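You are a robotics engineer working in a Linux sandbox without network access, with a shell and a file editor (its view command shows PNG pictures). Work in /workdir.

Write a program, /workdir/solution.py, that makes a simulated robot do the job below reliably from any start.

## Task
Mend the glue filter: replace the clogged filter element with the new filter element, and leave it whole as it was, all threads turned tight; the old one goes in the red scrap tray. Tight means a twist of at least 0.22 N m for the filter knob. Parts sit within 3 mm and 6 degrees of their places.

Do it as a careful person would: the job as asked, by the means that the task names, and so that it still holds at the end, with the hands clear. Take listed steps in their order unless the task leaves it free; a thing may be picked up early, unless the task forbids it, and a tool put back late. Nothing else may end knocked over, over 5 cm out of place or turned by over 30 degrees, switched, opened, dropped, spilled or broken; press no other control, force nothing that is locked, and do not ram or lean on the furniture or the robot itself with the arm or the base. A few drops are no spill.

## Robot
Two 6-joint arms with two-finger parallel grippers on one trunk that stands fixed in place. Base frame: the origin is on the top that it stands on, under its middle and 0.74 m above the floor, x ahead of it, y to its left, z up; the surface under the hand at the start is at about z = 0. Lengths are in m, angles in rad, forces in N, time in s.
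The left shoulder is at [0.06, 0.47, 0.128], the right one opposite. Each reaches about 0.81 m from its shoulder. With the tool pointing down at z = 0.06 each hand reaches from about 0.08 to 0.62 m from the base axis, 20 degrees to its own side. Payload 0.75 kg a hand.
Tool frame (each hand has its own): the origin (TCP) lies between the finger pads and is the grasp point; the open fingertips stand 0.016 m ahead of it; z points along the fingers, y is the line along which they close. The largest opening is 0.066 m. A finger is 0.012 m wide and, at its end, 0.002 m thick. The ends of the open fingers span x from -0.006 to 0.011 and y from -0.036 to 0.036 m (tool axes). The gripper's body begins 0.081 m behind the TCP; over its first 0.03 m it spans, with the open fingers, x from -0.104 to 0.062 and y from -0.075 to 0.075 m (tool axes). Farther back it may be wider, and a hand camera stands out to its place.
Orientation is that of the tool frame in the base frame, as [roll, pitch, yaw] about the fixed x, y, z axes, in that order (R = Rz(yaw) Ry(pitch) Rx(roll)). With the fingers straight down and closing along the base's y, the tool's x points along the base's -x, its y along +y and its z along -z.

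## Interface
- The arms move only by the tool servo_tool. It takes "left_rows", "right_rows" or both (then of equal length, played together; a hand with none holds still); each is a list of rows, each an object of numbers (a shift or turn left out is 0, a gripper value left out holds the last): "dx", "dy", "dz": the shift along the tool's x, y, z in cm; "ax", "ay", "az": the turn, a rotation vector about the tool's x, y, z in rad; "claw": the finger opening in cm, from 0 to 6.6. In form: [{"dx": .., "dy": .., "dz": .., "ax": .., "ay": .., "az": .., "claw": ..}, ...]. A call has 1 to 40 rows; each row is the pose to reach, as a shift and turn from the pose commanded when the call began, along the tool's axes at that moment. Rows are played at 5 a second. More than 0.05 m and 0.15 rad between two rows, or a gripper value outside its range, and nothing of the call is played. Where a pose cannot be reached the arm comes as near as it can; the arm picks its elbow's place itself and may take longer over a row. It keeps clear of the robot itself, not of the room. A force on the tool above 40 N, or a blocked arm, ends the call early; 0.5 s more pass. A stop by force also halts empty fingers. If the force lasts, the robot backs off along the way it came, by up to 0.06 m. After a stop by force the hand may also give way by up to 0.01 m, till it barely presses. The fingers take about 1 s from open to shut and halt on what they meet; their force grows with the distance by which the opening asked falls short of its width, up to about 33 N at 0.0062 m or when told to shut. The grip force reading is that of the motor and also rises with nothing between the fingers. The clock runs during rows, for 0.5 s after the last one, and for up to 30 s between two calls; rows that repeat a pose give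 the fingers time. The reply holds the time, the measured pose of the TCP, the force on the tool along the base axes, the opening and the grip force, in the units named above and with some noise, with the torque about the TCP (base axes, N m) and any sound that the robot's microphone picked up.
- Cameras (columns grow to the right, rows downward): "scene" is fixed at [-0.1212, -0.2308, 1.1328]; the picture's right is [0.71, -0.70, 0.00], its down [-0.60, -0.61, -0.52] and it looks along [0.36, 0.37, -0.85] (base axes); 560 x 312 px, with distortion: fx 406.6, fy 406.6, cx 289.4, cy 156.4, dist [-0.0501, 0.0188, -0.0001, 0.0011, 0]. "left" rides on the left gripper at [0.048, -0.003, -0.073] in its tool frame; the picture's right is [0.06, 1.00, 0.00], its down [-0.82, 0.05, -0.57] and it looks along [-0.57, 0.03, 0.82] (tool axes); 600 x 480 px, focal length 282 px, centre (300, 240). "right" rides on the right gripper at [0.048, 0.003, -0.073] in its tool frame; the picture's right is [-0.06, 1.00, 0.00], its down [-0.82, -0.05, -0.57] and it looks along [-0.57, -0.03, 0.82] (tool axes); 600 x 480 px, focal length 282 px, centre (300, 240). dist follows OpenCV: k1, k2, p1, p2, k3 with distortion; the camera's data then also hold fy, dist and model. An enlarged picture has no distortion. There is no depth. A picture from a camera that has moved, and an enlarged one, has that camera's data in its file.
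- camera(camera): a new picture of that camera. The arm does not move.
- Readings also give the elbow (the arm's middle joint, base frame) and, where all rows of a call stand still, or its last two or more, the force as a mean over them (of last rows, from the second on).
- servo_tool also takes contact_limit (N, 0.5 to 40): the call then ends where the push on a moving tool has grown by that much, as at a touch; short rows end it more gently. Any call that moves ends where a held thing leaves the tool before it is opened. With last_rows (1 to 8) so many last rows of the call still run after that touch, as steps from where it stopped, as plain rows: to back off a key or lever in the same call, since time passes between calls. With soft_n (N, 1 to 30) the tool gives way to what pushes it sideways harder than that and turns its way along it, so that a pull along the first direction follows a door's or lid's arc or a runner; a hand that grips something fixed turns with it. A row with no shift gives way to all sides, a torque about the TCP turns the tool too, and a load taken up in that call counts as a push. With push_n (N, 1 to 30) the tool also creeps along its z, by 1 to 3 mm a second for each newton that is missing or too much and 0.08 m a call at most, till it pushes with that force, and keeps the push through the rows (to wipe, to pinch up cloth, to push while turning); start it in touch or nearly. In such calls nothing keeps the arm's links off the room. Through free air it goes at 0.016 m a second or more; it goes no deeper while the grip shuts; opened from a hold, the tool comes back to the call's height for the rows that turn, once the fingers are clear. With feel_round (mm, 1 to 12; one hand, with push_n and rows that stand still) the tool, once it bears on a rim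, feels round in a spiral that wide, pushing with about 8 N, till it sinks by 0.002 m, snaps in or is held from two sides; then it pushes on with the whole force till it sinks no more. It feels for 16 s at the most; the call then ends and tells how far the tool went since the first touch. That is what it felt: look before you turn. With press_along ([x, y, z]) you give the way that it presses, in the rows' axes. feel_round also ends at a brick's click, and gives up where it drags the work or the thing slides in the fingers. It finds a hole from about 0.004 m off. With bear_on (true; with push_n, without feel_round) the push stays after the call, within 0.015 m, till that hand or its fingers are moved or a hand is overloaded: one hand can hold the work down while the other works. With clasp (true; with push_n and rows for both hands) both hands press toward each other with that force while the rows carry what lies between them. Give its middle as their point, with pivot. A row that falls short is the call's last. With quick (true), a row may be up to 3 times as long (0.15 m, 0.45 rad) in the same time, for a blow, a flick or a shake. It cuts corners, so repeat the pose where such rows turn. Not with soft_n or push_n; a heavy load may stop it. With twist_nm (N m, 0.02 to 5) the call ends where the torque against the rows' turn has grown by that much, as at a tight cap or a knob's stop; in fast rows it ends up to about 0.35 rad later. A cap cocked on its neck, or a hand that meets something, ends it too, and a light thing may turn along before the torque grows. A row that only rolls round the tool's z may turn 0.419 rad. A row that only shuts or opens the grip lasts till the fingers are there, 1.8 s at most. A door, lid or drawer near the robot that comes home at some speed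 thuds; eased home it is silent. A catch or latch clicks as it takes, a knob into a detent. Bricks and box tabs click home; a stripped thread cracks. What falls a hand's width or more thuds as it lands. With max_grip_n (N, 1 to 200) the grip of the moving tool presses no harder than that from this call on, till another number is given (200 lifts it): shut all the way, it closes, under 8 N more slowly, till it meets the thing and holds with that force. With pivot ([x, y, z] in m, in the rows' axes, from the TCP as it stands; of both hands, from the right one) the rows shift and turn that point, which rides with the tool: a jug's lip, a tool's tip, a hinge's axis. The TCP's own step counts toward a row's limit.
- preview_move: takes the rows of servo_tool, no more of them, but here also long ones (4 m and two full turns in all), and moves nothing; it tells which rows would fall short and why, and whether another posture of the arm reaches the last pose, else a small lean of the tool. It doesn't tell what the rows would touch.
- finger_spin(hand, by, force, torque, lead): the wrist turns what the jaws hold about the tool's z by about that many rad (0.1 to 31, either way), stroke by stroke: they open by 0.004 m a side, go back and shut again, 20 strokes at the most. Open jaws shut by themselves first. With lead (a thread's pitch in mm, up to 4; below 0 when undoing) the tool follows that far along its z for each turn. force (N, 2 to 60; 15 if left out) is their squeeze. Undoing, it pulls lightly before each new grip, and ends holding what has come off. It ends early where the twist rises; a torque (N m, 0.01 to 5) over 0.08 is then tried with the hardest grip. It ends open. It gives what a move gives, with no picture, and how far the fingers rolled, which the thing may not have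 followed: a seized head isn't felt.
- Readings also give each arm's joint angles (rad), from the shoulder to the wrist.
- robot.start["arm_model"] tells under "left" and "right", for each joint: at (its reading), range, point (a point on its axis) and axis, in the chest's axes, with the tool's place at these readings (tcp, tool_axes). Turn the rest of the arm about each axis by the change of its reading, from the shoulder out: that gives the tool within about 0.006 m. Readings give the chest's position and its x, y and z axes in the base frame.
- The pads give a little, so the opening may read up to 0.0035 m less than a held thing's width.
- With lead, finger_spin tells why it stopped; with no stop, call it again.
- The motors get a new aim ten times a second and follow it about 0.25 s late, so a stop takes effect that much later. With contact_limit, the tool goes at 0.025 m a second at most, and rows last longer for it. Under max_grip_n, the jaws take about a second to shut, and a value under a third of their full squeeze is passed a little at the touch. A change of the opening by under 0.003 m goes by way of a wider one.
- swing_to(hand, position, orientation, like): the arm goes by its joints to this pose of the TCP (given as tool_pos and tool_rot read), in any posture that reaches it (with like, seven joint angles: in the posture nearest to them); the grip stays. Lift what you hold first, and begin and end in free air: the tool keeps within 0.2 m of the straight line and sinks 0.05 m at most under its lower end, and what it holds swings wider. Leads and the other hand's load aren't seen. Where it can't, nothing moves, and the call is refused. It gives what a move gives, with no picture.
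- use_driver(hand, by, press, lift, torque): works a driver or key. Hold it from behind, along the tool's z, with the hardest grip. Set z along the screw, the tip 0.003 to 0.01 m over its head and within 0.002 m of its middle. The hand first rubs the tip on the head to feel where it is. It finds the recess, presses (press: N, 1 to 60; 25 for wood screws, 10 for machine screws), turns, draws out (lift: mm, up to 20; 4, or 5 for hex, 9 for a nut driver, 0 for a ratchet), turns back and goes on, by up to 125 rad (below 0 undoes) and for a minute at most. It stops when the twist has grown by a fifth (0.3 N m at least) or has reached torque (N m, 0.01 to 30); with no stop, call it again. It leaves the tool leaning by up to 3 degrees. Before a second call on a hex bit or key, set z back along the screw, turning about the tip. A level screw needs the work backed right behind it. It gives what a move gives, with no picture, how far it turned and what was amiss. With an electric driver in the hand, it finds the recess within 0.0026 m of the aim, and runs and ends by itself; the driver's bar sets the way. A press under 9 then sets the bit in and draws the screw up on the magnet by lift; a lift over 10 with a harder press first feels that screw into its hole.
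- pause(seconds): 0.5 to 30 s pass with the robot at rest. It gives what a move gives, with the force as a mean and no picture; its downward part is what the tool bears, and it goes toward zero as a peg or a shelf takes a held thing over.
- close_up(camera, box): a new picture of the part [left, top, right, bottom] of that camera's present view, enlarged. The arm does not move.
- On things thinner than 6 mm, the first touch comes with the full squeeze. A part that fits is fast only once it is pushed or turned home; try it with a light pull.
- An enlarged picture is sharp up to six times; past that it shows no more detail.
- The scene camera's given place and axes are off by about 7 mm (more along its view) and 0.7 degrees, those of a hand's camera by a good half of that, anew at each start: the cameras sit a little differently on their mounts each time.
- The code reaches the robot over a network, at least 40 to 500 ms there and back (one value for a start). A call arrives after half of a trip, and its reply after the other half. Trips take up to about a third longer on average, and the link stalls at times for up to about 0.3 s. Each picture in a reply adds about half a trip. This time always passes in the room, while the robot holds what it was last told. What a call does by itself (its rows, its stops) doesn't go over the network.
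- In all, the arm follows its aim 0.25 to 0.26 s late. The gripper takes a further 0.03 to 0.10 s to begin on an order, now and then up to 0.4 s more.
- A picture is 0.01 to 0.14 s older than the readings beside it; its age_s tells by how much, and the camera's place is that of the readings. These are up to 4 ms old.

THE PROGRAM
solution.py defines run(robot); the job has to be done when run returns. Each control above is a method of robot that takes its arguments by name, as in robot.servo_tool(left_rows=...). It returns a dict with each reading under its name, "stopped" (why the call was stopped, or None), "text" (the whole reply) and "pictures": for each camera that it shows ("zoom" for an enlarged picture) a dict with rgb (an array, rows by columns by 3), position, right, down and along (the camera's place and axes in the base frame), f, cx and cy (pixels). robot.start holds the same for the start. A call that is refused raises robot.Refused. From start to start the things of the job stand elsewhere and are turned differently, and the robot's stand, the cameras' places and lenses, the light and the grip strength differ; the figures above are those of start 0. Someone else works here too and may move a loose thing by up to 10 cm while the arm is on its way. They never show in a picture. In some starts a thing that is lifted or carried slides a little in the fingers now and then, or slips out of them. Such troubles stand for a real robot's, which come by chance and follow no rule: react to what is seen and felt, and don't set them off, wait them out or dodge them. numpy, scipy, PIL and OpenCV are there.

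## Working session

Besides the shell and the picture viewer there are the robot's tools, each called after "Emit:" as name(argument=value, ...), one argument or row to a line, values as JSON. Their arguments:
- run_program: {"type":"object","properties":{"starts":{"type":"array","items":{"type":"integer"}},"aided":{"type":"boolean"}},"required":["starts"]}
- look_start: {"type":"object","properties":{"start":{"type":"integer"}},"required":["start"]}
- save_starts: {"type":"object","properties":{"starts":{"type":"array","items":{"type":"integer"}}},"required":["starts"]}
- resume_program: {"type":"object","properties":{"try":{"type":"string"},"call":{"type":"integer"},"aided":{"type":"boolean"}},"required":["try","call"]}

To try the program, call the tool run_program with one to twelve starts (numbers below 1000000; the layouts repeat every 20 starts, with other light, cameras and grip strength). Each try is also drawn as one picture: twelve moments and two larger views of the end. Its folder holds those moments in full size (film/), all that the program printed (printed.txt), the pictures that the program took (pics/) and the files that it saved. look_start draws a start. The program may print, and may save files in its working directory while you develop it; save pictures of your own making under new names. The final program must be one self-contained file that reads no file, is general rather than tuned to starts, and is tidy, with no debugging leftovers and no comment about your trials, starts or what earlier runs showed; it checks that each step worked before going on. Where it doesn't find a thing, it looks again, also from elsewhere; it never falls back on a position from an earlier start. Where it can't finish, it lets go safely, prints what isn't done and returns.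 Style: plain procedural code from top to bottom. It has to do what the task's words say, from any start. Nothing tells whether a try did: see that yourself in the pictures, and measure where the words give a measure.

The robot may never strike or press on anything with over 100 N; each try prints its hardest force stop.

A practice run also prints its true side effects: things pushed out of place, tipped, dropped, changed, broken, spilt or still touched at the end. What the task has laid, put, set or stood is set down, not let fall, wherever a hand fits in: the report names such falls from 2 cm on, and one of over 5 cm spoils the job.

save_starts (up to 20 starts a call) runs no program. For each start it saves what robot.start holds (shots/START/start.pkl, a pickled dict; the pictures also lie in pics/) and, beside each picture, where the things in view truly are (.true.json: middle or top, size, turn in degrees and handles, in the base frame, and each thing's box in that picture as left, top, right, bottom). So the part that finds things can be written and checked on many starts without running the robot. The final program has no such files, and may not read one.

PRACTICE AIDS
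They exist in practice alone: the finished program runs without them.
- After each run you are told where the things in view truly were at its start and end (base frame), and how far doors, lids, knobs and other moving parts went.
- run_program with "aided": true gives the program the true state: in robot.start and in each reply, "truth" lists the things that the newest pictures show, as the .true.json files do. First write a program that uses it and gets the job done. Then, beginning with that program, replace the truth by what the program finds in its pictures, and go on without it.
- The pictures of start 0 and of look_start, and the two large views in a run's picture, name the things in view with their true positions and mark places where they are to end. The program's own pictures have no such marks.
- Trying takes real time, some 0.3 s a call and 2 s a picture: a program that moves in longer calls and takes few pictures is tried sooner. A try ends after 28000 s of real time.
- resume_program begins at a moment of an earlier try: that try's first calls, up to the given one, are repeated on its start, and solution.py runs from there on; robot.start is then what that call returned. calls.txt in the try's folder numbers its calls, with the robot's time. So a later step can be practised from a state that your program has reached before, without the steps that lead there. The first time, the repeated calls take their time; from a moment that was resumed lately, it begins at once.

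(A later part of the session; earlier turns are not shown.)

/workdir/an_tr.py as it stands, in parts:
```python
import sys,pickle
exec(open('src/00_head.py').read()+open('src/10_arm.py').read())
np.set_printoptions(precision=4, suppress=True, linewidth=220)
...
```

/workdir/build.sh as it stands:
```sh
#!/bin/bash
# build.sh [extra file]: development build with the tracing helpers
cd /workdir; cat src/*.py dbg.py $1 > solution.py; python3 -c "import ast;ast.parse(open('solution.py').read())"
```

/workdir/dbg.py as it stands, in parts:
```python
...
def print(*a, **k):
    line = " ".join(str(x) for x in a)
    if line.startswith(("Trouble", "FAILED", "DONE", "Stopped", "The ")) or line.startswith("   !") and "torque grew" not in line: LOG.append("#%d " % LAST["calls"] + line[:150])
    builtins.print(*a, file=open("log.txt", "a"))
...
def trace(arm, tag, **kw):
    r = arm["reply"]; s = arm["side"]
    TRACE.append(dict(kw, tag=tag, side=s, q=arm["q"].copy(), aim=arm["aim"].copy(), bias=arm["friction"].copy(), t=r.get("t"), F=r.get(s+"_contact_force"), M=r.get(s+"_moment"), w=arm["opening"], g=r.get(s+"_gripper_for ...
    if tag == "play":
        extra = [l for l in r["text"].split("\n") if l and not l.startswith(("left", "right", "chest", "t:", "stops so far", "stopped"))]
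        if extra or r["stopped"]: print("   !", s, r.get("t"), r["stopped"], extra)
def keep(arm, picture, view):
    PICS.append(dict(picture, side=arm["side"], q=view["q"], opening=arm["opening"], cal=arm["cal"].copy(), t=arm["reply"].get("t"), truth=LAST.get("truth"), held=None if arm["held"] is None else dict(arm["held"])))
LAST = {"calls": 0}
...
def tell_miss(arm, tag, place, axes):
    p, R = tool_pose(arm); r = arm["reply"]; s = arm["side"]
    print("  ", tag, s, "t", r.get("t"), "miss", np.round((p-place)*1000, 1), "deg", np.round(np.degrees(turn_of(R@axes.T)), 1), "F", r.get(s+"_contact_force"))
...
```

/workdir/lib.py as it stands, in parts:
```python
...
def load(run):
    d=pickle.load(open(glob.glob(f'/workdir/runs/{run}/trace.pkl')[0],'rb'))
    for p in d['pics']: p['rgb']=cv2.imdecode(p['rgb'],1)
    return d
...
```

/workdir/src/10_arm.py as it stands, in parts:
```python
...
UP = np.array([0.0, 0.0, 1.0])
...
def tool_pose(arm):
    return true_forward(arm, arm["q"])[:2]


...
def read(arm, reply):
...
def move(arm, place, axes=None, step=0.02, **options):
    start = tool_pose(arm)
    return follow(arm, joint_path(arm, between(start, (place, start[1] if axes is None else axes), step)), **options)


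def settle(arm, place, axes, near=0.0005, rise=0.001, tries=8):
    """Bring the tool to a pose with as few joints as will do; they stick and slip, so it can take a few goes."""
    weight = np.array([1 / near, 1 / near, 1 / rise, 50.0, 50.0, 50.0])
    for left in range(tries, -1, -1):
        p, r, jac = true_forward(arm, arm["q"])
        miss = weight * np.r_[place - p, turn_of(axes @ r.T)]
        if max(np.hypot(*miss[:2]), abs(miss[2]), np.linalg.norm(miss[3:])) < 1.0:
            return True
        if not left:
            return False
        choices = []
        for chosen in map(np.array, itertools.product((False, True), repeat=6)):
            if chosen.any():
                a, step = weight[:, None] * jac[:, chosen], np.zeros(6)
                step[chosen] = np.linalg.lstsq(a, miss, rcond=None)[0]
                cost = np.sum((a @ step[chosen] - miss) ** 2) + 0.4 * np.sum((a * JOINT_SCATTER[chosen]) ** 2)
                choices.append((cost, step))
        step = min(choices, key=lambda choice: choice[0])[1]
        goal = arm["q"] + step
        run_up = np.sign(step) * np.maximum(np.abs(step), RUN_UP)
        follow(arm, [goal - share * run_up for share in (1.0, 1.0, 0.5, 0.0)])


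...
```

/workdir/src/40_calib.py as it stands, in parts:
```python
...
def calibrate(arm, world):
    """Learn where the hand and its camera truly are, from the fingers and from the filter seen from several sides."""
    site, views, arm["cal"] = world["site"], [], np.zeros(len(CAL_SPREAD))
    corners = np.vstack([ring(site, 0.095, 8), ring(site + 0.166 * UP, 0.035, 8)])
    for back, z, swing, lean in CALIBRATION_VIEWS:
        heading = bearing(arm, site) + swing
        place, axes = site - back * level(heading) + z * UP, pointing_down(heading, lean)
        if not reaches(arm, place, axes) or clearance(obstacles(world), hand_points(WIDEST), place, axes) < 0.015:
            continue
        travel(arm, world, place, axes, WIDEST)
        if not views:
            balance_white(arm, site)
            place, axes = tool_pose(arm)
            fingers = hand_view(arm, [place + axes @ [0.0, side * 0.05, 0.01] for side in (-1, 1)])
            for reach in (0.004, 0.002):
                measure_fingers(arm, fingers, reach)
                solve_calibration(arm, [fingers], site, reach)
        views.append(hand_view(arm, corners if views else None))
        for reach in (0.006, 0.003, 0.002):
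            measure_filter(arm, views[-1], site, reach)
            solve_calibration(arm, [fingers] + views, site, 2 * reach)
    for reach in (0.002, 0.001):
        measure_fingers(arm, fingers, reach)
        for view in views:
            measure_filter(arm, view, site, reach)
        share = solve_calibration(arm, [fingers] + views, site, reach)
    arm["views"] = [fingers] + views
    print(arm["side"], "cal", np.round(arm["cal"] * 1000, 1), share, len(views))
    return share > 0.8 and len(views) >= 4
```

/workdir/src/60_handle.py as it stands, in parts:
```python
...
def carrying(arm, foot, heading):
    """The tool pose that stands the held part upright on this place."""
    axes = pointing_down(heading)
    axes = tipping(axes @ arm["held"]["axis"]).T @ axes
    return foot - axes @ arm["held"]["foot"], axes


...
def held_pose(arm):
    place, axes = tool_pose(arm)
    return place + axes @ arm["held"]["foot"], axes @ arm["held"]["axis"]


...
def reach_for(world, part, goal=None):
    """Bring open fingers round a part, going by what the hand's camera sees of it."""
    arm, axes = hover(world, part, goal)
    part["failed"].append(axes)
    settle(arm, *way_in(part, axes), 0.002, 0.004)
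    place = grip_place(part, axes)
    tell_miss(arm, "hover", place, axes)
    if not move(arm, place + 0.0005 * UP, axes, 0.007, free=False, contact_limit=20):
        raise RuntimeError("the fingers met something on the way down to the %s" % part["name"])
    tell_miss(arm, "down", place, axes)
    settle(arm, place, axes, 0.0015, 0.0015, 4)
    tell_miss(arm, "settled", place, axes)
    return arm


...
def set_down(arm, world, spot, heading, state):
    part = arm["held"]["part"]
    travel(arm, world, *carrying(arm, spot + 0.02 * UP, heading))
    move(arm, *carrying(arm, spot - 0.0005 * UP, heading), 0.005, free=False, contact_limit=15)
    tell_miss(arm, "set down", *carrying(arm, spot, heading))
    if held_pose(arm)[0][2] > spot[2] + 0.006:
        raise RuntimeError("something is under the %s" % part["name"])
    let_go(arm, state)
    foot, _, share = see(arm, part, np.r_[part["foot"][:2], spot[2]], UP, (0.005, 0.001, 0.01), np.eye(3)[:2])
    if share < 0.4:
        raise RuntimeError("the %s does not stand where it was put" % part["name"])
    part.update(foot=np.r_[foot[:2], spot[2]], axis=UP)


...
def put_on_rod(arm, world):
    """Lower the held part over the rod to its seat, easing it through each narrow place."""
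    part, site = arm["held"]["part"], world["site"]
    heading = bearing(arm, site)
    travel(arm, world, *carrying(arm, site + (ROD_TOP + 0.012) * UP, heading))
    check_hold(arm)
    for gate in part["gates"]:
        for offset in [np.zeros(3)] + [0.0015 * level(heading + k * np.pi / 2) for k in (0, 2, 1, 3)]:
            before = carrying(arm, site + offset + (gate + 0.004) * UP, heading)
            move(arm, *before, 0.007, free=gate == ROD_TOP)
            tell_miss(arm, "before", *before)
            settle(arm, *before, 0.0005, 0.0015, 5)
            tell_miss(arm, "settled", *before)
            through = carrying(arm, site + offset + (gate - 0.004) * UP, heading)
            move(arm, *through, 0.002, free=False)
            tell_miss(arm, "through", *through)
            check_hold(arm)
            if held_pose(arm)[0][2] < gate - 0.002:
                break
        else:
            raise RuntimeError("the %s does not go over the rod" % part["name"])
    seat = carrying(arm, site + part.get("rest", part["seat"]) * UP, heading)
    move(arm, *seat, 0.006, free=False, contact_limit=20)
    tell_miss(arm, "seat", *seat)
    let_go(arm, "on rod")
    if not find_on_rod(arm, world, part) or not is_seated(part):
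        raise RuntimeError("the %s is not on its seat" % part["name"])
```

```bash
cd /workdir; for s in 102 103 105 110 111; do echo "== $s"; cat runs/035_start$s/printed.txt | tail -5; tail -4 runs/035_start$s/log.txt | cut -c1-200; ls -la --time-style=full-iso runs/035_start$s | cut -c24-; done; for s in 45 101 104 106 107 108 109; do ls -la --time-style=full-iso runs/035_start$s/solution.py runs/035_start$s/trace.pkl | cut -c24-; done
```

```text
== 102
   regrip left t 228.6 miss [ 1.3 -1.3  2. ] deg [-0.1 -0.3 -0. ] F [0.2, -0.4, -0.4]
twisted left t 234.3 p [147.3  23.  179.6] tilt [-0.01  0.08] w 33.9 g 27.2 F [-0.2, 4.0, -7.3] M [0.0, 0.36, -0.01] 
rise 0.1 left t 236.8 p [147.3  23.  179.8] tilt [0.13 0.17] w 33.9 g 27.3 F [-0.6, 0.0, -3.8] M [0.04, 0.1, 0.07] 
   regrip left t 276.5 miss [ 1.7 -1.7  3.8] deg [-0.2 -0.2 -0. ] F [1.1, -4.1, 1.8]

nt    4096 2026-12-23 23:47:38.656232881 +0000 .
nt    4096 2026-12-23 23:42:54.820245628 +0000 ..
nt    4096 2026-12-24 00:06:22.796182397 +0000 .link
nt    2855 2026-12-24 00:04:00.228188800 +0000 log.txt
nt    4096 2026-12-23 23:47:43.138422156 +0000 pics
nt       0 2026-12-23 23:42:53.476245688 +0000 printed.txt
nt   87042 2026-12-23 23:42:53.005357201 +0000 solution.py
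nt 2823471 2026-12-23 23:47:38.672232881 +0000 state_50.pkl
== 103
grip left t 268.7 p [140.4  66.4 155. ] tilt [-0.02 -0.16] w 22.5 g 18.3 F [0.2, -0.4, -0.3] M [-0.14, -0.01, -0.01] 
  see #114 washer held foot [139.8  71.  138.9] moved [-0.3  1.3 -0.1] tilt [0.1 0.7] share 0.90 TRUE [0.148, 0.071, 0.141] foot [0.139, 0.144] tilt 0
  hold [ 4.7  0.4 16.1] [0.5 0.2]
lifted left t 276.0 p [140.   67.1 184.2] tilt [ 0.06 -0.43] w 22.5 g 18.5 F [0.1, -1.2, -0.2] M [-0.02, 0.01, -0.01] 

nt    4096 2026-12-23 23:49:40.292227419 +0000 .
nt    4096 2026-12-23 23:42:54.820245628 +0000 ..
nt    4096 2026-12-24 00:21:32.989814786 +0000 .link
nt    4671 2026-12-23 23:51:05.060223612 +0000 log.txt
nt    4096 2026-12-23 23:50:09.960226086 +0000 pics
nt       0 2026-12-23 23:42:32.133838238 +0000 printed.txt
nt   87042 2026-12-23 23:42:31.700246666 +0000 solution.py
nt 2822616 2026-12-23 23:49:40.328227417 +0000 state_108.pkl
nt 2822511 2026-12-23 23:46:29.700235978 +0000 state_44.pkl
== 105
  bare 697 697 0
   set down left t 329.2 miss [-0.9  0.3 -0.2] deg [-0.   0.1 -0.1] F [-0.7, 0.8, -0.1]
  see #164 washer on table foot [ 81.9 264.6   0.3] moved [-0.3  0.2  0.3] tilt [-0.  0.] share 0.94 TRUE [0.082, 0.268, 0.003] foot [0.0, 0.005] tilt 0
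== taking off the washer: call 164

nt    4096 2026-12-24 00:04:05.288188573 +0000 .
nt    4096 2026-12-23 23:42:54.820245628 +0000 ..
nt   12288 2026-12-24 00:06:51.260181119 +0000 .link
nt    6288 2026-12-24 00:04:08.748188417 +0000 log.txt
nt    4096 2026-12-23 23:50:58.220223919 +0000 pics
nt       0 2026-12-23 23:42:03.404247937 +0000 printed.txt
nt   87042 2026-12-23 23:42:03.071608162 +0000 solution.py
nt 2820216 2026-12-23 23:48:56.524229384 +0000 state_151.pkl
nt 2820216 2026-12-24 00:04:08.264188439 +0000 state_164.pkl
nt 2820111 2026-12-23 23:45:16.924239246 +0000 state_46.pkl
== 110
rise 0.5 left t 268.3 p [148.9  19.  181.9] tilt [-0.08 -0.09] w 33.7 g 32.8 F [-0.4, 2.2, -1.9] M [-0.12, -0.05, 0.0] 
   regrip left t 275.1 miss [ 1.6 -0.5  2.5] deg [-0.2  0.  -0. ] F [0.6, -2.3, 1.0]
twisted left t 283.4 p [149.   18.6 179.9] tilt [ 0.08 -0.16] w 34.8 g 33.0 F [-1.0, 4.4, -2.6] M [-0.11, -0.01, 0.0] 
rise 6.4 left t 288.9 p [149.3  17.7 186.3] tilt [ 0.17 -0.4 ] w 34.8 g 32.8 F [1.2, -1.4, 1.5] M [0.15, 0.01, 0.0] 

nt    4096 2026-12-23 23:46:39.432235541 +0000 .
nt    4096 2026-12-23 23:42:54.820245628 +0000 ..
nt   12288 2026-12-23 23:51:09.226923009 +0000 .link
nt    4045 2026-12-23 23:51:05.000223615 +0000 log.txt
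nt    4096 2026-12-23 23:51:09.179846445 +0000 pics
nt       0 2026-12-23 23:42:30.010281701 +0000 printed.txt
nt   87042 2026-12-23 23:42:29.652246758 +0000 solution.py
nt 2818983 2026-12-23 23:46:39.436235541 +0000 state_50.pkl
== 111
grip left t 294.8 p [169.6  30.  155.7] tilt [ 0.14 -0.24] w 22.5 g 17.9 F [0.5, -2.6, 0.7] M [0.08, 0.1, -0.06] 
  see #124 washer held foot [168.7  32.8 138.9] moved [-0.1 -0.3 -0.1] tilt [-0.3  0.9] share 1.00 TRUE [0.148, 0.019, 0.141] foot [0.139, 0.144] tilt 0
  hold [ 3.  -0.2 16.8] [ 0.7 -0. ]
lifted left t 301.4 p [169.3  29.8 183.7] tilt [ 0.13 -0.26] w 22.5 g 17.9 F [0.7, -1.5, 1.4] M [0.11, 0.01, -0.03] 

nt    4096 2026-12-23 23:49:40.312227418 +0000 .
nt    4096 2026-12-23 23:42:54.820245628 +0000 ..
nt   12288 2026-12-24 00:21:32.012140900 +0000 .link
nt    4628 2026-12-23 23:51:07.796223489 +0000 log.txt
nt    4096 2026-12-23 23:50:15.544225836 +0000 pics
nt       0 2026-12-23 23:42:04.195900351 +0000 printed.txt
nt   87042 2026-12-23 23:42:03.851946960 +0000 solution.py
nt 2821248 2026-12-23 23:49:40.332227417 +0000 state_118.pkl
nt 2821143 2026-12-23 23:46:30.576235939 +0000 state_50.pkl
t    87042 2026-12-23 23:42:06.505872654 +0000 runs/035_start45/solution.py
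t 34052030 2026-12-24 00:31:12.056115516 +0000 runs/035_start45/trace.pkl
t    87042 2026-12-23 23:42:54.842644358 +0000 runs/035_start101/solution.py
t 38167235 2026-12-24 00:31:57.420113479 +0000 runs/035_start101/trace.pkl
t    87042 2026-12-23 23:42:52.458511770 +0000 runs/035_start104/solution.py
t 29334525 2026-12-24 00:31:28.544114776 +0000 runs/035_start104/trace.pkl
t    87042 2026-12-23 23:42:53.660245680 +0000 runs/035_start106/solution.py
t 33818112 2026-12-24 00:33:10.380110203 +0000 runs/035_start106/trace.pkl
t    87042 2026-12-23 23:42:28.566763160 +0000 runs/035_start107/solution.py
t 36636153 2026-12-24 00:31:14.904115389 +0000 runs/035_start107/trace.pkl
t    87042 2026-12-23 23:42:02.614372563 +0000 runs/035_start108/solution.py
t 33256843 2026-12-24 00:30:20.228117844 +0000 runs/035_start108/trace.pkl
t    87042 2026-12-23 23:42:30.421020993 +0000 runs/035_start109/solution.py
t 31054261 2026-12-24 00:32:24.592112259 +0000 runs/035_start109/trace.pkl
```

```bash
cd /workdir; free -m; cat /sys/fs/cgroup/memory.max /sys/fs/cgroup/memory.peak /sys/fs/cgroup/memory.events 2>/dev/null; df -h /workdir | tail -1; du -sh runs; ps aux --sort=-rss | head -5 | cut -c1-200
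```

```text
               total        used        free      shared  buff/cache   available
Mem:            3984         370        3145          13         701        3614
Swap:              0           0           0
/dev/vda        252G  6.5G   75G   8% /
5.0G	runs
USER       PID %CPU %MEM    VSZ   RSS TTY      STAT START   TIME COMMAND
root         1  0.8  0.3  66616 14120 ?        S<Ll Dec23   3:11 /process_api --firecracker-init --addr 0.0.0.0:2024 --max-ws-buffer-size 32768 --block-local-connections --log-vsock-port 5002 --contro
agent    10674  0.0  0.1   7112  4236 ?        R    00:35   0:00 ps aux --sort=-rss
agent      445  0.0  0.0   6064  3536 ?        Ss   Dec23   0:00 bash /dev/fd/3
```

```bash
cd /workdir; rm -rf runs/00* runs/01* runs/02[0-5]* runs/035_start10[235] runs/035_start11[01]; python3 - <<'EOF'
def sub(f,a,b):
    s=open(f).read(); assert s.count(a)==1,(f,a,s.count(a)); open(f,'w').write(s.replace(a,b))
sub('dbg.py','''    PICS.append(dict(picture, side''','''    PICS.append(dict(picture, rgb=cv2.imencode(".png", picture["rgb"])[1], side''')
sub('src/40_calib.py','''    arm["views"] = [fingers] + views
''','')
sub('src/10_arm.py','''def settle(''','''def lower(arm, place, axes, step):
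    """Go gently down to a pose; whether the tool got there. The joints' friction can feel like a touch, so a stop
    only counts if it comes again."""
    for _ in range(3):
        move(arm, place, axes, step, free=False, contact_limit=18)
        if tool_pose(arm)[0][2] < place[2] + 0.005:
            return True
    return False


def settle(''')
sub('src/60_handle.py','''    if not move(arm, place + 0.0005 * UP, axes, 0.007, free=False, contact_limit=20):
''','''    if not lower(arm, place + 0.0005 * UP, axes, 0.007):
''')
sub('src/60_handle.py','''    move(arm, *carrying(arm, spot - 0.0005 * UP, heading), 0.005, free=False, contact_limit=15)
    tell_miss(arm, "set down", *carrying(arm, spot, heading))
    if held_pose(arm)[0][2] > spot[2] + 0.006:
        raise RuntimeError("something is under the %s" % part["name"])
''','''    if not lower(arm, *carrying(arm, spot - 0.0005 * UP, heading), 0.005):
        raise RuntimeError("something is under the %s" % part["name"])
    tell_miss(arm, "set down", *carrying(arm, spot, heading))
''')
sub('src/60_handle.py','''    move(arm, *seat, 0.006, free=False, contact_limit=20)
''','''    if not lower(arm, *seat, 0.006):
        raise RuntimeError("the %s does not go down to its seat" % part["name"])
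''')
EOF
cat > e7.py <<'EOF'

# development only: lets parts go at a random moment of a carry
_play, _grip, _let_go, _lift, DROP = play, grip, let_go, lift, {"left": None, "budget": {}}
def lift(arm, z):
    part = arm["held"]["part"]
    key = (part["name"], sum(p["state"] == "in tray" for p in DROP["parts"].values()))
    _lift(arm, z)
    if key not in DROP["budget"]:
        DROP["budget"][key] = 1
        if DROP["rng"].random() < DROPPED.get(part["name"], 0):
            DROP["left"] = int(DROP["rng"].integers(1, 28))
def let_go(arm, state):
    DROP["left"] = None
    _let_go(arm, state)
def play(arm, aims, claw=None, **options):
    if arm["held"] is not None and DROP["left"] is not None:
        if len(aims) < DROP["left"]:
            DROP["left"] -= len(aims)
        else:
            n, DROP["left"] = max(DROP["left"], 1), None
            _play(arm, aims[:n], claw, **options)
            print("The test drops the", arm["held"]["part"]["name"], "from", np.round(held_pose(arm)[0], 3))
            held, arm["held"] = arm["held"], None
            _play(arm, [arm["aim"]], 0.066); arm["held"] = held; _play(arm, [arm["aim"]], 0.0)
            arm["stopped"] = "test drop"
            return False
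    return _play(arm, aims, claw, **options)
_make_world = make_world
def make_world(robot):
    w = _make_world(robot); DROP["parts"] = w["parts"]
    DROP["rng"] = np.random.default_rng(int(robot.start["pictures"]["scene"]["rgb"].sum()))
    return w
DROPPED = {"knob": 0.3, "washer": 0.5, "disc": 0.3, "gasket": 0.5, "old element": 0.6, "new element": 0.6}
EOF
./build.sh e7.py
```

```text
(no output)
```

Emit:
run_program(
  starts=[102,103,105,110,111,112,113,114],
  aided=true,
)

```text
start 102: the program ran to its end; ended at 950 s after 474 calls; force stops 0; side effects: ft clogged was dropped, not set down; picture: runs/036_start102/film.png
truly, at the start (base frame, m): new filter element middle [0.262, -0.022, 0.03], turned 98.0 degrees; filter housing middle [0.148, 0.02, 0.087], turned -90.0 degrees; filter knob middle [0.148, 0.02, 0.155], turned -90.0 degrees; red scrap tray top [0.248, 0.3, 0.004], turned -90.0 degrees; red scrap tray middle [0.248, 0.3, 0.018], turned -90.0 degrees
truly, at the end (base frame, m): filter housing middle [0.148, 0.02, 0.087], turned -91.0 degrees; filter knob middle [0.148, 0.02, 0.155], turned 139.0 degrees; clogged filter element middle [0.277, 0.278, 0.034], turned -52.0 degrees; red scrap tray top [0.248, 0.3, 0.004], turned -90.0 degrees; red scrap tray middle [0.248, 0.3, 0.018], turned -90.0 degrees
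#152 The test drops the disc from [0.047 0.14  0.121]
#153    ! left 343.2 None ['heard: thud']
#154 Trouble: the disc has left the fingers
#172 The test drops the gasket from [0.034 0.238 0.019]
#174 Trouble: the gasket has left the fingers
#189 The test drops the old element from [0.273 0.283 0.12 ]
#190    ! left 430.4 None ['heard: thud']
#191 Trouble: the old element has left the fingers
#234 The test drops the gasket from [0.109 0.097 0.157]
#235    ! left 535.6 None ['heard: thud']
#236 Trouble: the gasket has left the fingers
#319 The test drops the washer from [0.147 0.026 0.165]
#320    ! left 698.2 None ['heard: thud']
#321 Trouble: the washer has left the fingers
#473 The filter has its new element and is tight; the old one is in the tray.

start 103: the program ran to its end; ended at 850 s after 390 calls; force stops 0; side effects: none; picture: runs/036_start103/film.png
truly, at the start (base frame, m): new filter element middle [0.263, 0.131, 0.03], turned -152.0 degrees; filter housing middle [0.148, 0.07, 0.087], turned -90.0 degrees; fibre washer middle [0.148, 0.07, 0.141], turned -90.0 degrees; filter knob middle [0.148, 0.07, 0.155], turned -90.0 degrees; red scrap tray top [0.248, 0.35, 0.004], turned -90.0 degrees; red scrap tray middle [0.248, 0.35, 0.018], turned -90.0 degrees; leaflet middle [0.465, 0.161, 0.133], turned -100.0 degrees
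truly, at the end (base frame, m): filter housing middle [0.147, 0.069, 0.087], turned -90.0 degrees; fibre washer middle [0.148, 0.07, 0.141], turned -92.0 degrees; filter knob middle [0.148, 0.07, 0.155], turned 159.0 degrees; clogged filter element middle [0.253, 0.345, 0.034], turned -47.0 degrees; red scrap tray top [0.248, 0.35, 0.004], turned -90.0 degrees; red scrap tray middle [0.248, 0.35, 0.018], turned -90.0 degrees; leaflet middle [0.465, 0.161, 0.133], turned -100.0 degrees
#389 The filter has its new element and is tight; the old one is in the tray.

start 105: the program ran to its end; ended at 1083 s after 532 calls; force stops 0; side effects: none; picture: runs/036_start105/film.png
truly, at the start (base frame, m): new filter element middle [0.218, 0.114, 0.03], turned 170.0 degrees; filter housing middle [0.102, 0.03, 0.087], turned 90.0 degrees; filter knob middle [0.102, 0.03, 0.155], turned 90.0 degrees; red scrap tray top [0.002, -0.25, 0.004], turned 90.0 degrees; red scrap tray middle [0.002, -0.25, 0.018], turned 90.0 degrees
truly, at the end (base frame, m): filter housing middle [0.102, 0.03, 0.087], turned 20.0 degrees; fibre washer middle [0.102, 0.03, 0.141], turned 88.0 degrees; filter knob middle [0.102, 0.03, 0.155], turned 18.0 degrees; clogged filter element middle [-0.009, -0.223, 0.034], turned 115.0 degrees; red scrap tray top [0.002, -0.25, 0.004], turned 90.0 degrees; red scrap tray middle [0.002, -0.25, 0.018], turned 90.0 degrees
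#220 The test drops the old element from [-0.011 -0.226  0.089]
#221    ! right 473.7 None ['heard: thud']
#222 Trouble: the old element has left the fingers
#336 The test drops the washer from [0.098 0.029 0.173]
#338 Trouble: the washer has left the fingers
#348 Trouble: the washer is not where it was
#357 Trouble: the washer is not where it was
#366 Trouble: the washer is not where it was
#375 Trouble: the washer is not where it was
#530 The filter has its new element and is tight; the old one is in the tray.

start 110: the program ran to its end; ended at 1405 s after 602 calls; force stops 0; side effects: ft clogged was dropped, not set down; picture: runs/036_start110/film.png
truly, at the start (base frame, m): new filter element middle [0.054, -0.165, 0.03], turned -135.0 degrees; filter housing middle [0.148, 0.02, 0.087], turned -90.0 degrees; filter knob middle [0.148, 0.02, 0.155], turned -90.0 degrees; red scrap tray top [0.248, 0.3, 0.004], turned -90.0 degrees; red scrap tray middle [0.248, 0.3, 0.018], turned -90.0 degrees; leaflet middle [0.398, -0.048, 0.133], turned -97.0 degrees
truly, at the end (base frame, m): new filter element middle [0.148, 0.02, 0.073], turned -153.0 degrees; element gasket middle [0.148, 0.02, 0.107], turned -163.0 degrees; end disc middle [0.088, 0.02, 0.012], turned -48.0 degrees; filter housing middle [0.251, 0.141, 0.052], turned -94.0 degrees; fibre washer middle [0.068, 0.159, 0.003], turned -126.0 degrees; clogged filter element middle [0.278, 0.278, 0.034], turned -60.0 degrees; red scrap tray top [0.248, 0.3, 0.004], turned -90.0 degrees; red scrap tray middle [0.248, 0.3, 0.018], turned -90.0 degrees
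#142 The test drops the washer from [0.068 0.157 0.054]
#144 Trouble: the washer has left the fingers
#163    ! left 356.1 stopped in row 5 (left hand): the force on the tool changed by as much as was asked; the commanded pose now lies on the row's line, as
#165    ! left 358.5 stopped in row 3 (left hand): the force on the tool changed by as much as was asked; the commanded pose now lies on the row's line, as
#167    ! left 360.9 stopped in row 3 (left hand): the force on the tool changed by as much as was asked; the commanded pose now lies on the row's line, as
#168 Trouble: something is under the housing
#200 The test drops the gasket from [0.057 0.219 0.121]
#201    ! left 438.4 None ['heard: thud']
#202 Trouble: the gasket has left the fingers
#216 The test drops the old element from [0.279 0.278 0.119]
#217    ! left 478.2 None ['heard: thud']
#218 Trouble: the old element has left the fingers
#239 The test drops the new element from [0.148 0.018 0.164]
#240    ! right 541.7 None ['heard: thud']
#241 Trouble: the new element has left the fingers
#255 The test drops the gasket from [0.063 0.206 0.055]
#257 Trouble: the gasket has left the fingers
#292 The test drops the disc from [0.146 0.021 0.173]
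#293    ! left 657.3 None ['heard: thud']
#294 Trouble: the disc has left the fingers
#351 Trouble: the fingers did not close on the disc
#413 Trouble: no arm can take the disc where it is
#429 Trouble: no arm can take the disc where it is
#524 Trouble: the disc is nowhere to be seen
#585 Trouble: no arm can take the disc where it is
#601 Trouble: no arm can take the disc where it is
#601 Stopped, as it went wrong too often with the disc. Not done: putting on the disc, putting on the housing, putting on the washer, putting on the knob,

start 111: the program ran to its end; ended at 1546 s after 663 calls; force stops 0; side effects: ft washer on the floor; picture: runs/036_start111/film.png
truly, at the start (base frame, m): new filter element middle [0.209, -0.196, 0.03], turned -21.0 degrees; filter housing middle [0.148, 0.02, 0.087], turned -90.0 degrees; filter knob middle [0.148, 0.02, 0.155], turned -90.0 degrees; red scrap tray top [0.248, 0.3, 0.004], turned -90.0 degrees; leaflet middle [0.501, -0.07, 0.133], turned -91.0 degrees; red scrap tray middle [0.248, 0.3, 0.018], turned -90.0 degrees
truly, at the end (base frame, m): filter housing middle [0.149, 0.02, 0.087], turned -90.0 degrees; filter knob middle [0.118, 0.195, 0.012], turned -93.0 degrees; clogged filter element middle [0.245, 0.298, 0.034], turned -52.0 degrees; red scrap tray top [0.248, 0.3, 0.004], turned -90.0 degrees; red scrap tray middle [0.248, 0.3, 0.018], turned -90.0 degrees
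#229 The test drops the gasket from [0.082 0.144 0.034]
#231 Trouble: the gasket has left the fingers
#260 The test drops the new element from [ 0.21  -0.119  0.128]
#261    ! right 586.1 None ['heard: thud']
#262 Trouble: the new element has left the fingers
#326 Trouble: the new element does not go over the rod
#459 The test drops the washer from [0.155 0.081 0.166]
#460    ! left 1004.7 None ['heard: thud']
#461    ! left 1007.8 None ['heard: thud, thud']
#461 Trouble: the washer has left the fingers
#497 Trouble: the washer is nowhere to be seen
#528 Trouble: the washer is nowhere to be seen
#564 Trouble: the washer is nowhere to be seen
#599 Trouble: the washer is nowhere to be seen
#629 Trouble: the washer is nowhere to be seen
#662 Trouble: the washer is nowhere to be seen
#662 Stopped, as it went wrong too often with the washer. Not done: putting on the washer, putting on the knob, tightening the knob, a last look into the t

start 112: the program ran to its end; ended at 916 s after 434 calls; force stops 0; side effects: ft clogged was dropped, not set down; picture: runs/036_start112/film.png
truly, at the start (base frame, m): new filter element middle [0.098, -0.131, 0.03], turned 96.0 degrees; filter housing middle [0.148, 0.02, 0.087], turned -90.0 degrees; filter knob middle [0.148, 0.02, 0.155], turned -90.0 degrees; red scrap tray top [0.248, 0.3, 0.004], turned -90.0 degrees; red scrap tray middle [0.248, 0.3, 0.018], turned -90.0 degrees; leaflet middle [0.44, -0.019, 0.133], turned -94.0 degrees
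truly, at the end (base frame, m): filter housing middle [0.148, 0.02, 0.087], turned -89.0 degrees; fibre washer middle [0.148, 0.021, 0.141], turned -89.0 degrees; filter knob middle [0.148, 0.02, 0.155], turned 105.0 degrees; clogged filter element middle [0.278, 0.277, 0.034], turned -56.0 degrees; red scrap tray top [0.248, 0.3, 0.004], turned -90.0 degrees; red scrap tray middle [0.248, 0.3, 0.018], turned -90.0 degrees
#173 The test drops the gasket from [0.038 0.171 0.12 ]
#174    ! left 382.7 None ['heard: thud']
#175 Trouble: the gasket has left the fingers
#190 The test drops the old element from [0.285 0.28  0.121]
#191    ! left 424.8 None ['heard: thud']
#192 Trouble: the old element has left the fingers
#232 Trouble: the gasket is not where it was
#326 The test drops the washer from [0.157 0.022 0.165]
#328 Trouble: the washer has left the fingers
#433 The filter has its new element and is tight; the old one is in the tray.

start 113: the program ran to its end; ended at 3279 s after 781 calls; force stops 0; side effects: ft clogged was dropped, not set down; picture: runs/036_start113/film.png
truly, at the start (base frame, m): new filter element middle [0.245, 0.086, 0.03], turned 99.0 degrees; filter housing middle [0.148, 0.02, 0.087], turned -90.0 degrees; filter knob middle [0.148, 0.02, 0.155], turned -90.0 degrees; red scrap tray top [0.248, 0.3, 0.004], turned -90.0 degrees; red scrap tray middle [0.248, 0.3, 0.018], turned -90.0 degrees
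truly, at the end (base frame, m): new filter element middle [0.245, 0.086, 0.03], turned 99.0 degrees; element gasket middle [0.093, 0.122, 0.004], turned -106.0 degrees; end disc middle [0.143, 0.165, 0.007], turned -118.0 degrees; filter housing middle [0.253, 0.154, 0.052], turned -93.0 degrees; fibre washer middle [0.11, 0.236, 0.003], turned -113.0 degrees; filter knob middle [0.087, 0.183, 0.012], turned 65.0 degrees; clogged filter element middle [0.236, 0.337, 0.02], turned 160.0 degrees; red scrap tray top [0.249, 0.304, 0.004], turned -92.0 degrees; red scrap tray middle [0.249, 0.304, 0.018], turned -92.0 degrees
#108 The test drops the knob from [0.142 0.034 0.172]
#110 Trouble: the knob has left the fingers
#174 The test drops the disc from [0.14  0.157 0.121]
#175    ! left 391.3 None ['heard: thud']
#176 Trouble: the disc has left the fingers
#192 The test drops the gasket from [0.092 0.12  0.147]
#193    ! left 433.3 None ['heard: thud']
#194 Trouble: the gasket has left the fingers
#207 The test drops the old element from [0.153 0.035 0.171]
#208    ! left 467.7 None ['heard: thud']
#209 Trouble: the old element has left the fingers
#305 Trouble: the old element is nowhere to be seen
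#409 Trouble: the old element is nowhere to be seen
#502 Trouble: the old element is nowhere to be seen
#596 Trouble: the old element is nowhere to be seen
#686 Trouble: the old element is nowhere to be seen
#780 Trouble: the old element is nowhere to be seen
#780 Stopped, as it went wrong too often with the old element. Not done: putting the old element in the tray, putting on the new element, putting on the ga

start 114: the program ran to its end; ended at 2352 s after 592 calls; force stops 0; side effects: ft clogged was dropped, not set down; picture: runs/036_start114/film.png
truly, at the start (base frame, m): new filter element middle [0.291, 0.023, 0.03], turned 38.0 degrees; filter housing middle [0.148, 0.02, 0.087], turned -90.0 degrees; filter knob middle [0.148, 0.02, 0.155], turned -90.0 degrees; red scrap tray top [0.248, 0.3, 0.004], turned -90.0 degrees; red scrap tray middle [0.248, 0.3, 0.018], turned -90.0 degrees
truly, at the end (base frame, m): new filter element middle [0.291, 0.023, 0.03], turned 38.0 degrees; element gasket middle [0.04, 0.215, 0.004], turned -109.0 degrees; end disc middle [0.1, 0.266, 0.007], turned -94.0 degrees; filter housing middle [0.256, 0.144, 0.052], turned -93.0 degrees; fibre washer middle [0.076, 0.166, 0.003], turned -125.0 degrees; filter knob middle [0.11, 0.204, 0.012], turned -159.0 degrees; clogged filter element middle [0.205, 0.194, 0.017], turned -126.0 degrees; red scrap tray top [0.248, 0.3, 0.004], turned -90.0 degrees; red scrap tray middle [0.248, 0.3, 0.018], turned -90.0 degrees
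#150 The test drops the disc from [0.091 0.26  0.02 ]
#152 Trouble: the disc has left the fingers
#172 The test drops the gasket from [0.031 0.212 0.022]
#174 Trouble: the gasket has left the fingers
#188 The test drops the old element from [0.214 0.172 0.145]
#190 Trouble: the old element has left the fingers
#265 Trouble: the old element is not where it was
#359 Trouble: the old element is nowhere to be seen
#385 Trouble: the old element is not where it was
#471 Trouble: the old element is nowhere to be seen
#497 Trouble: the old element is not where it was
#591 Trouble: the old element is nowhere to be seen
#591 Stopped, as it went wrong too often with the old element. Not done: putting the old element in the tray, putting on the new element, putting on the ga
```

```bash
cd /workdir; grep -B6 -A8 "something is under" runs/036_start110/log.txt | grep -v -E "guess|ends" | cut -c1-180; python3 - <<'EOF'
import pickle, numpy as np
np.set_printoptions(precision=3, suppress=True, linewidth=200)
for run,t0,t1 in (('036_start110',350,375),('035_start106',388,397)):
    d=pickle.load(open(f'/workdir/runs/{run}/trace.pkl','rb'))
    for e in d['trace']:
        if e['tag']=='play' and t0<=e['t']<=t1: print(run,e['t'],e['pose'][0],e['F'],e['M'],e['q'],(e['stopped'] or '')[:20])
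EOF
```

```text
  see #161 housing held foot [256.9 110.3 116.2] moved [-0.1 -0.1  0. ] tilt [ 0.3 -0.2] share 0.70 TRUE [0.257, 0.111, 0.167] foot [0.115, 0.219] tilt 0
  hold [ 2.3 -0.4 52.7] [ 0.2 -0. ]
  bare 1181 1581 0
   ! left 356.1 stopped in row 5 (left hand): the force on the tool changed by as much as was asked; the commanded pose now lies on the row's line, as far along as the tool got []
   ! left 358.5 stopped in row 3 (left hand): the force on the tool changed by as much as was asked; the commanded pose now lies on the row's line, as far along as the tool got []
   ! left 360.9 stopped in row 3 (left hand): the force on the tool changed by as much as was asked; the commanded pose now lies on the row's line, as far along as the tool got []
Trouble: something is under the housing
  see #171 housing held foot [257.2 111.3 113.8] moved [ 0.   0.8 -6.2] tilt [ 0.4 -0.7] share 0.76 TRUE [0.257, 0.111, 0.165] foot [0.113, 0.218] tilt 1
  hold [ 3.  -0.2 58.9] [-0.4  0.2]
  bare 1144 1581 0
   set down left t 375.7 miss [-0.8  0.1  0.7] deg [-0.  -0.   0.1] F [0.1, 0.0, 1.4]
  see #176 housing on table foot [250.7 139.7   0.3] moved [-0.6 -0.9  0.3] tilt [0.  0.4] share 0.70 TRUE [0.251, 0.141, 0.052] foot [0.0, 0.104] tilt 0
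== taking off the housing: call 176
  see #178 disc on rod foot [148.1  18.9 110.9] moved [ 0.  -0.1 -0.1] tilt [-0.   0.1] share 0.90 TRUE [0.148, 0.02, 0.118] foot [0.111, 0.125] tilt 0
   hover left t 383.7 miss [-0.8 -0.6 59.1] deg [ 0.1 -0.  -0. ] F [0.4, -0.3, -0.9]
036_start110 350.7 [0.258 0.108 0.169] [-0.8, -0.3, -2.3] [-0.06, -0.05, -0.02] [ 1.076  0.2    1.516 -0.005  1.435 -0.401] 
036_start110 354.1 [0.252 0.138 0.07 ] [0.5, -1.5, -2.0] [-0.08, -0.03, -0.01] [ 1.05   0.206  1.854 -0.009  1.09  -0.423] 
036_start110 356.1 [0.253 0.138 0.06 ] [0.0, 0.9, -0.1] [-0.21, -0.04, -0.02] [ 1.048  0.217  1.877 -0.008  1.047 -0.427] stopped in row 5 (le
036_start110 358.5 [0.253 0.138 0.059] [-0.1, -0.6, -1.8] [-0.15, 0.01, 0.0] [ 1.049  0.217  1.879 -0.011  1.04  -0.419] stopped in row 3 (le
036_start110 360.9 [0.253 0.137 0.059] [-1.0, 0.4, -1.2] [-0.14, -0.02, 0.01] [ 1.049  0.217  1.879 -0.011  1.036 -0.42 ] stopped in row 3 (le
036_start110 366.1 [0.253 0.136 0.171] [-0.9, -0.3, -2.2] [-0.09, -0.04, 0.01] [ 1.054  0.1    1.642 -0.008  1.397 -0.42 ] 
036_start110 369.6 [0.258 0.108 0.173] [0.5, -0.5, -1.9] [-0.01, 0.0, 0.01] [ 1.076  0.196  1.509 -0.007  1.444 -0.398] 
036_start110 372.7 [0.252 0.138 0.079] [-0.1, 0.5, -2.9] [-0.07, -0.05, -0.05] [ 1.052  0.185  1.851 -0.01   1.1   -0.418] 
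035_start106 391.8 [0.241 0.178 0.073] [0.8, 0.4, -1.1] [0.14, 0.0, -0.04] [1.024 0.082 2.011 0.018 1.028 0.011] 
035_start106 393.8 [0.241 0.177 0.073] [-0.4, -0.4, -1.1] [-0.14, -0.13, 0.0] [1.024 0.078 2.017 0.02  1.015 0.011] stopped in row 2 (le
```

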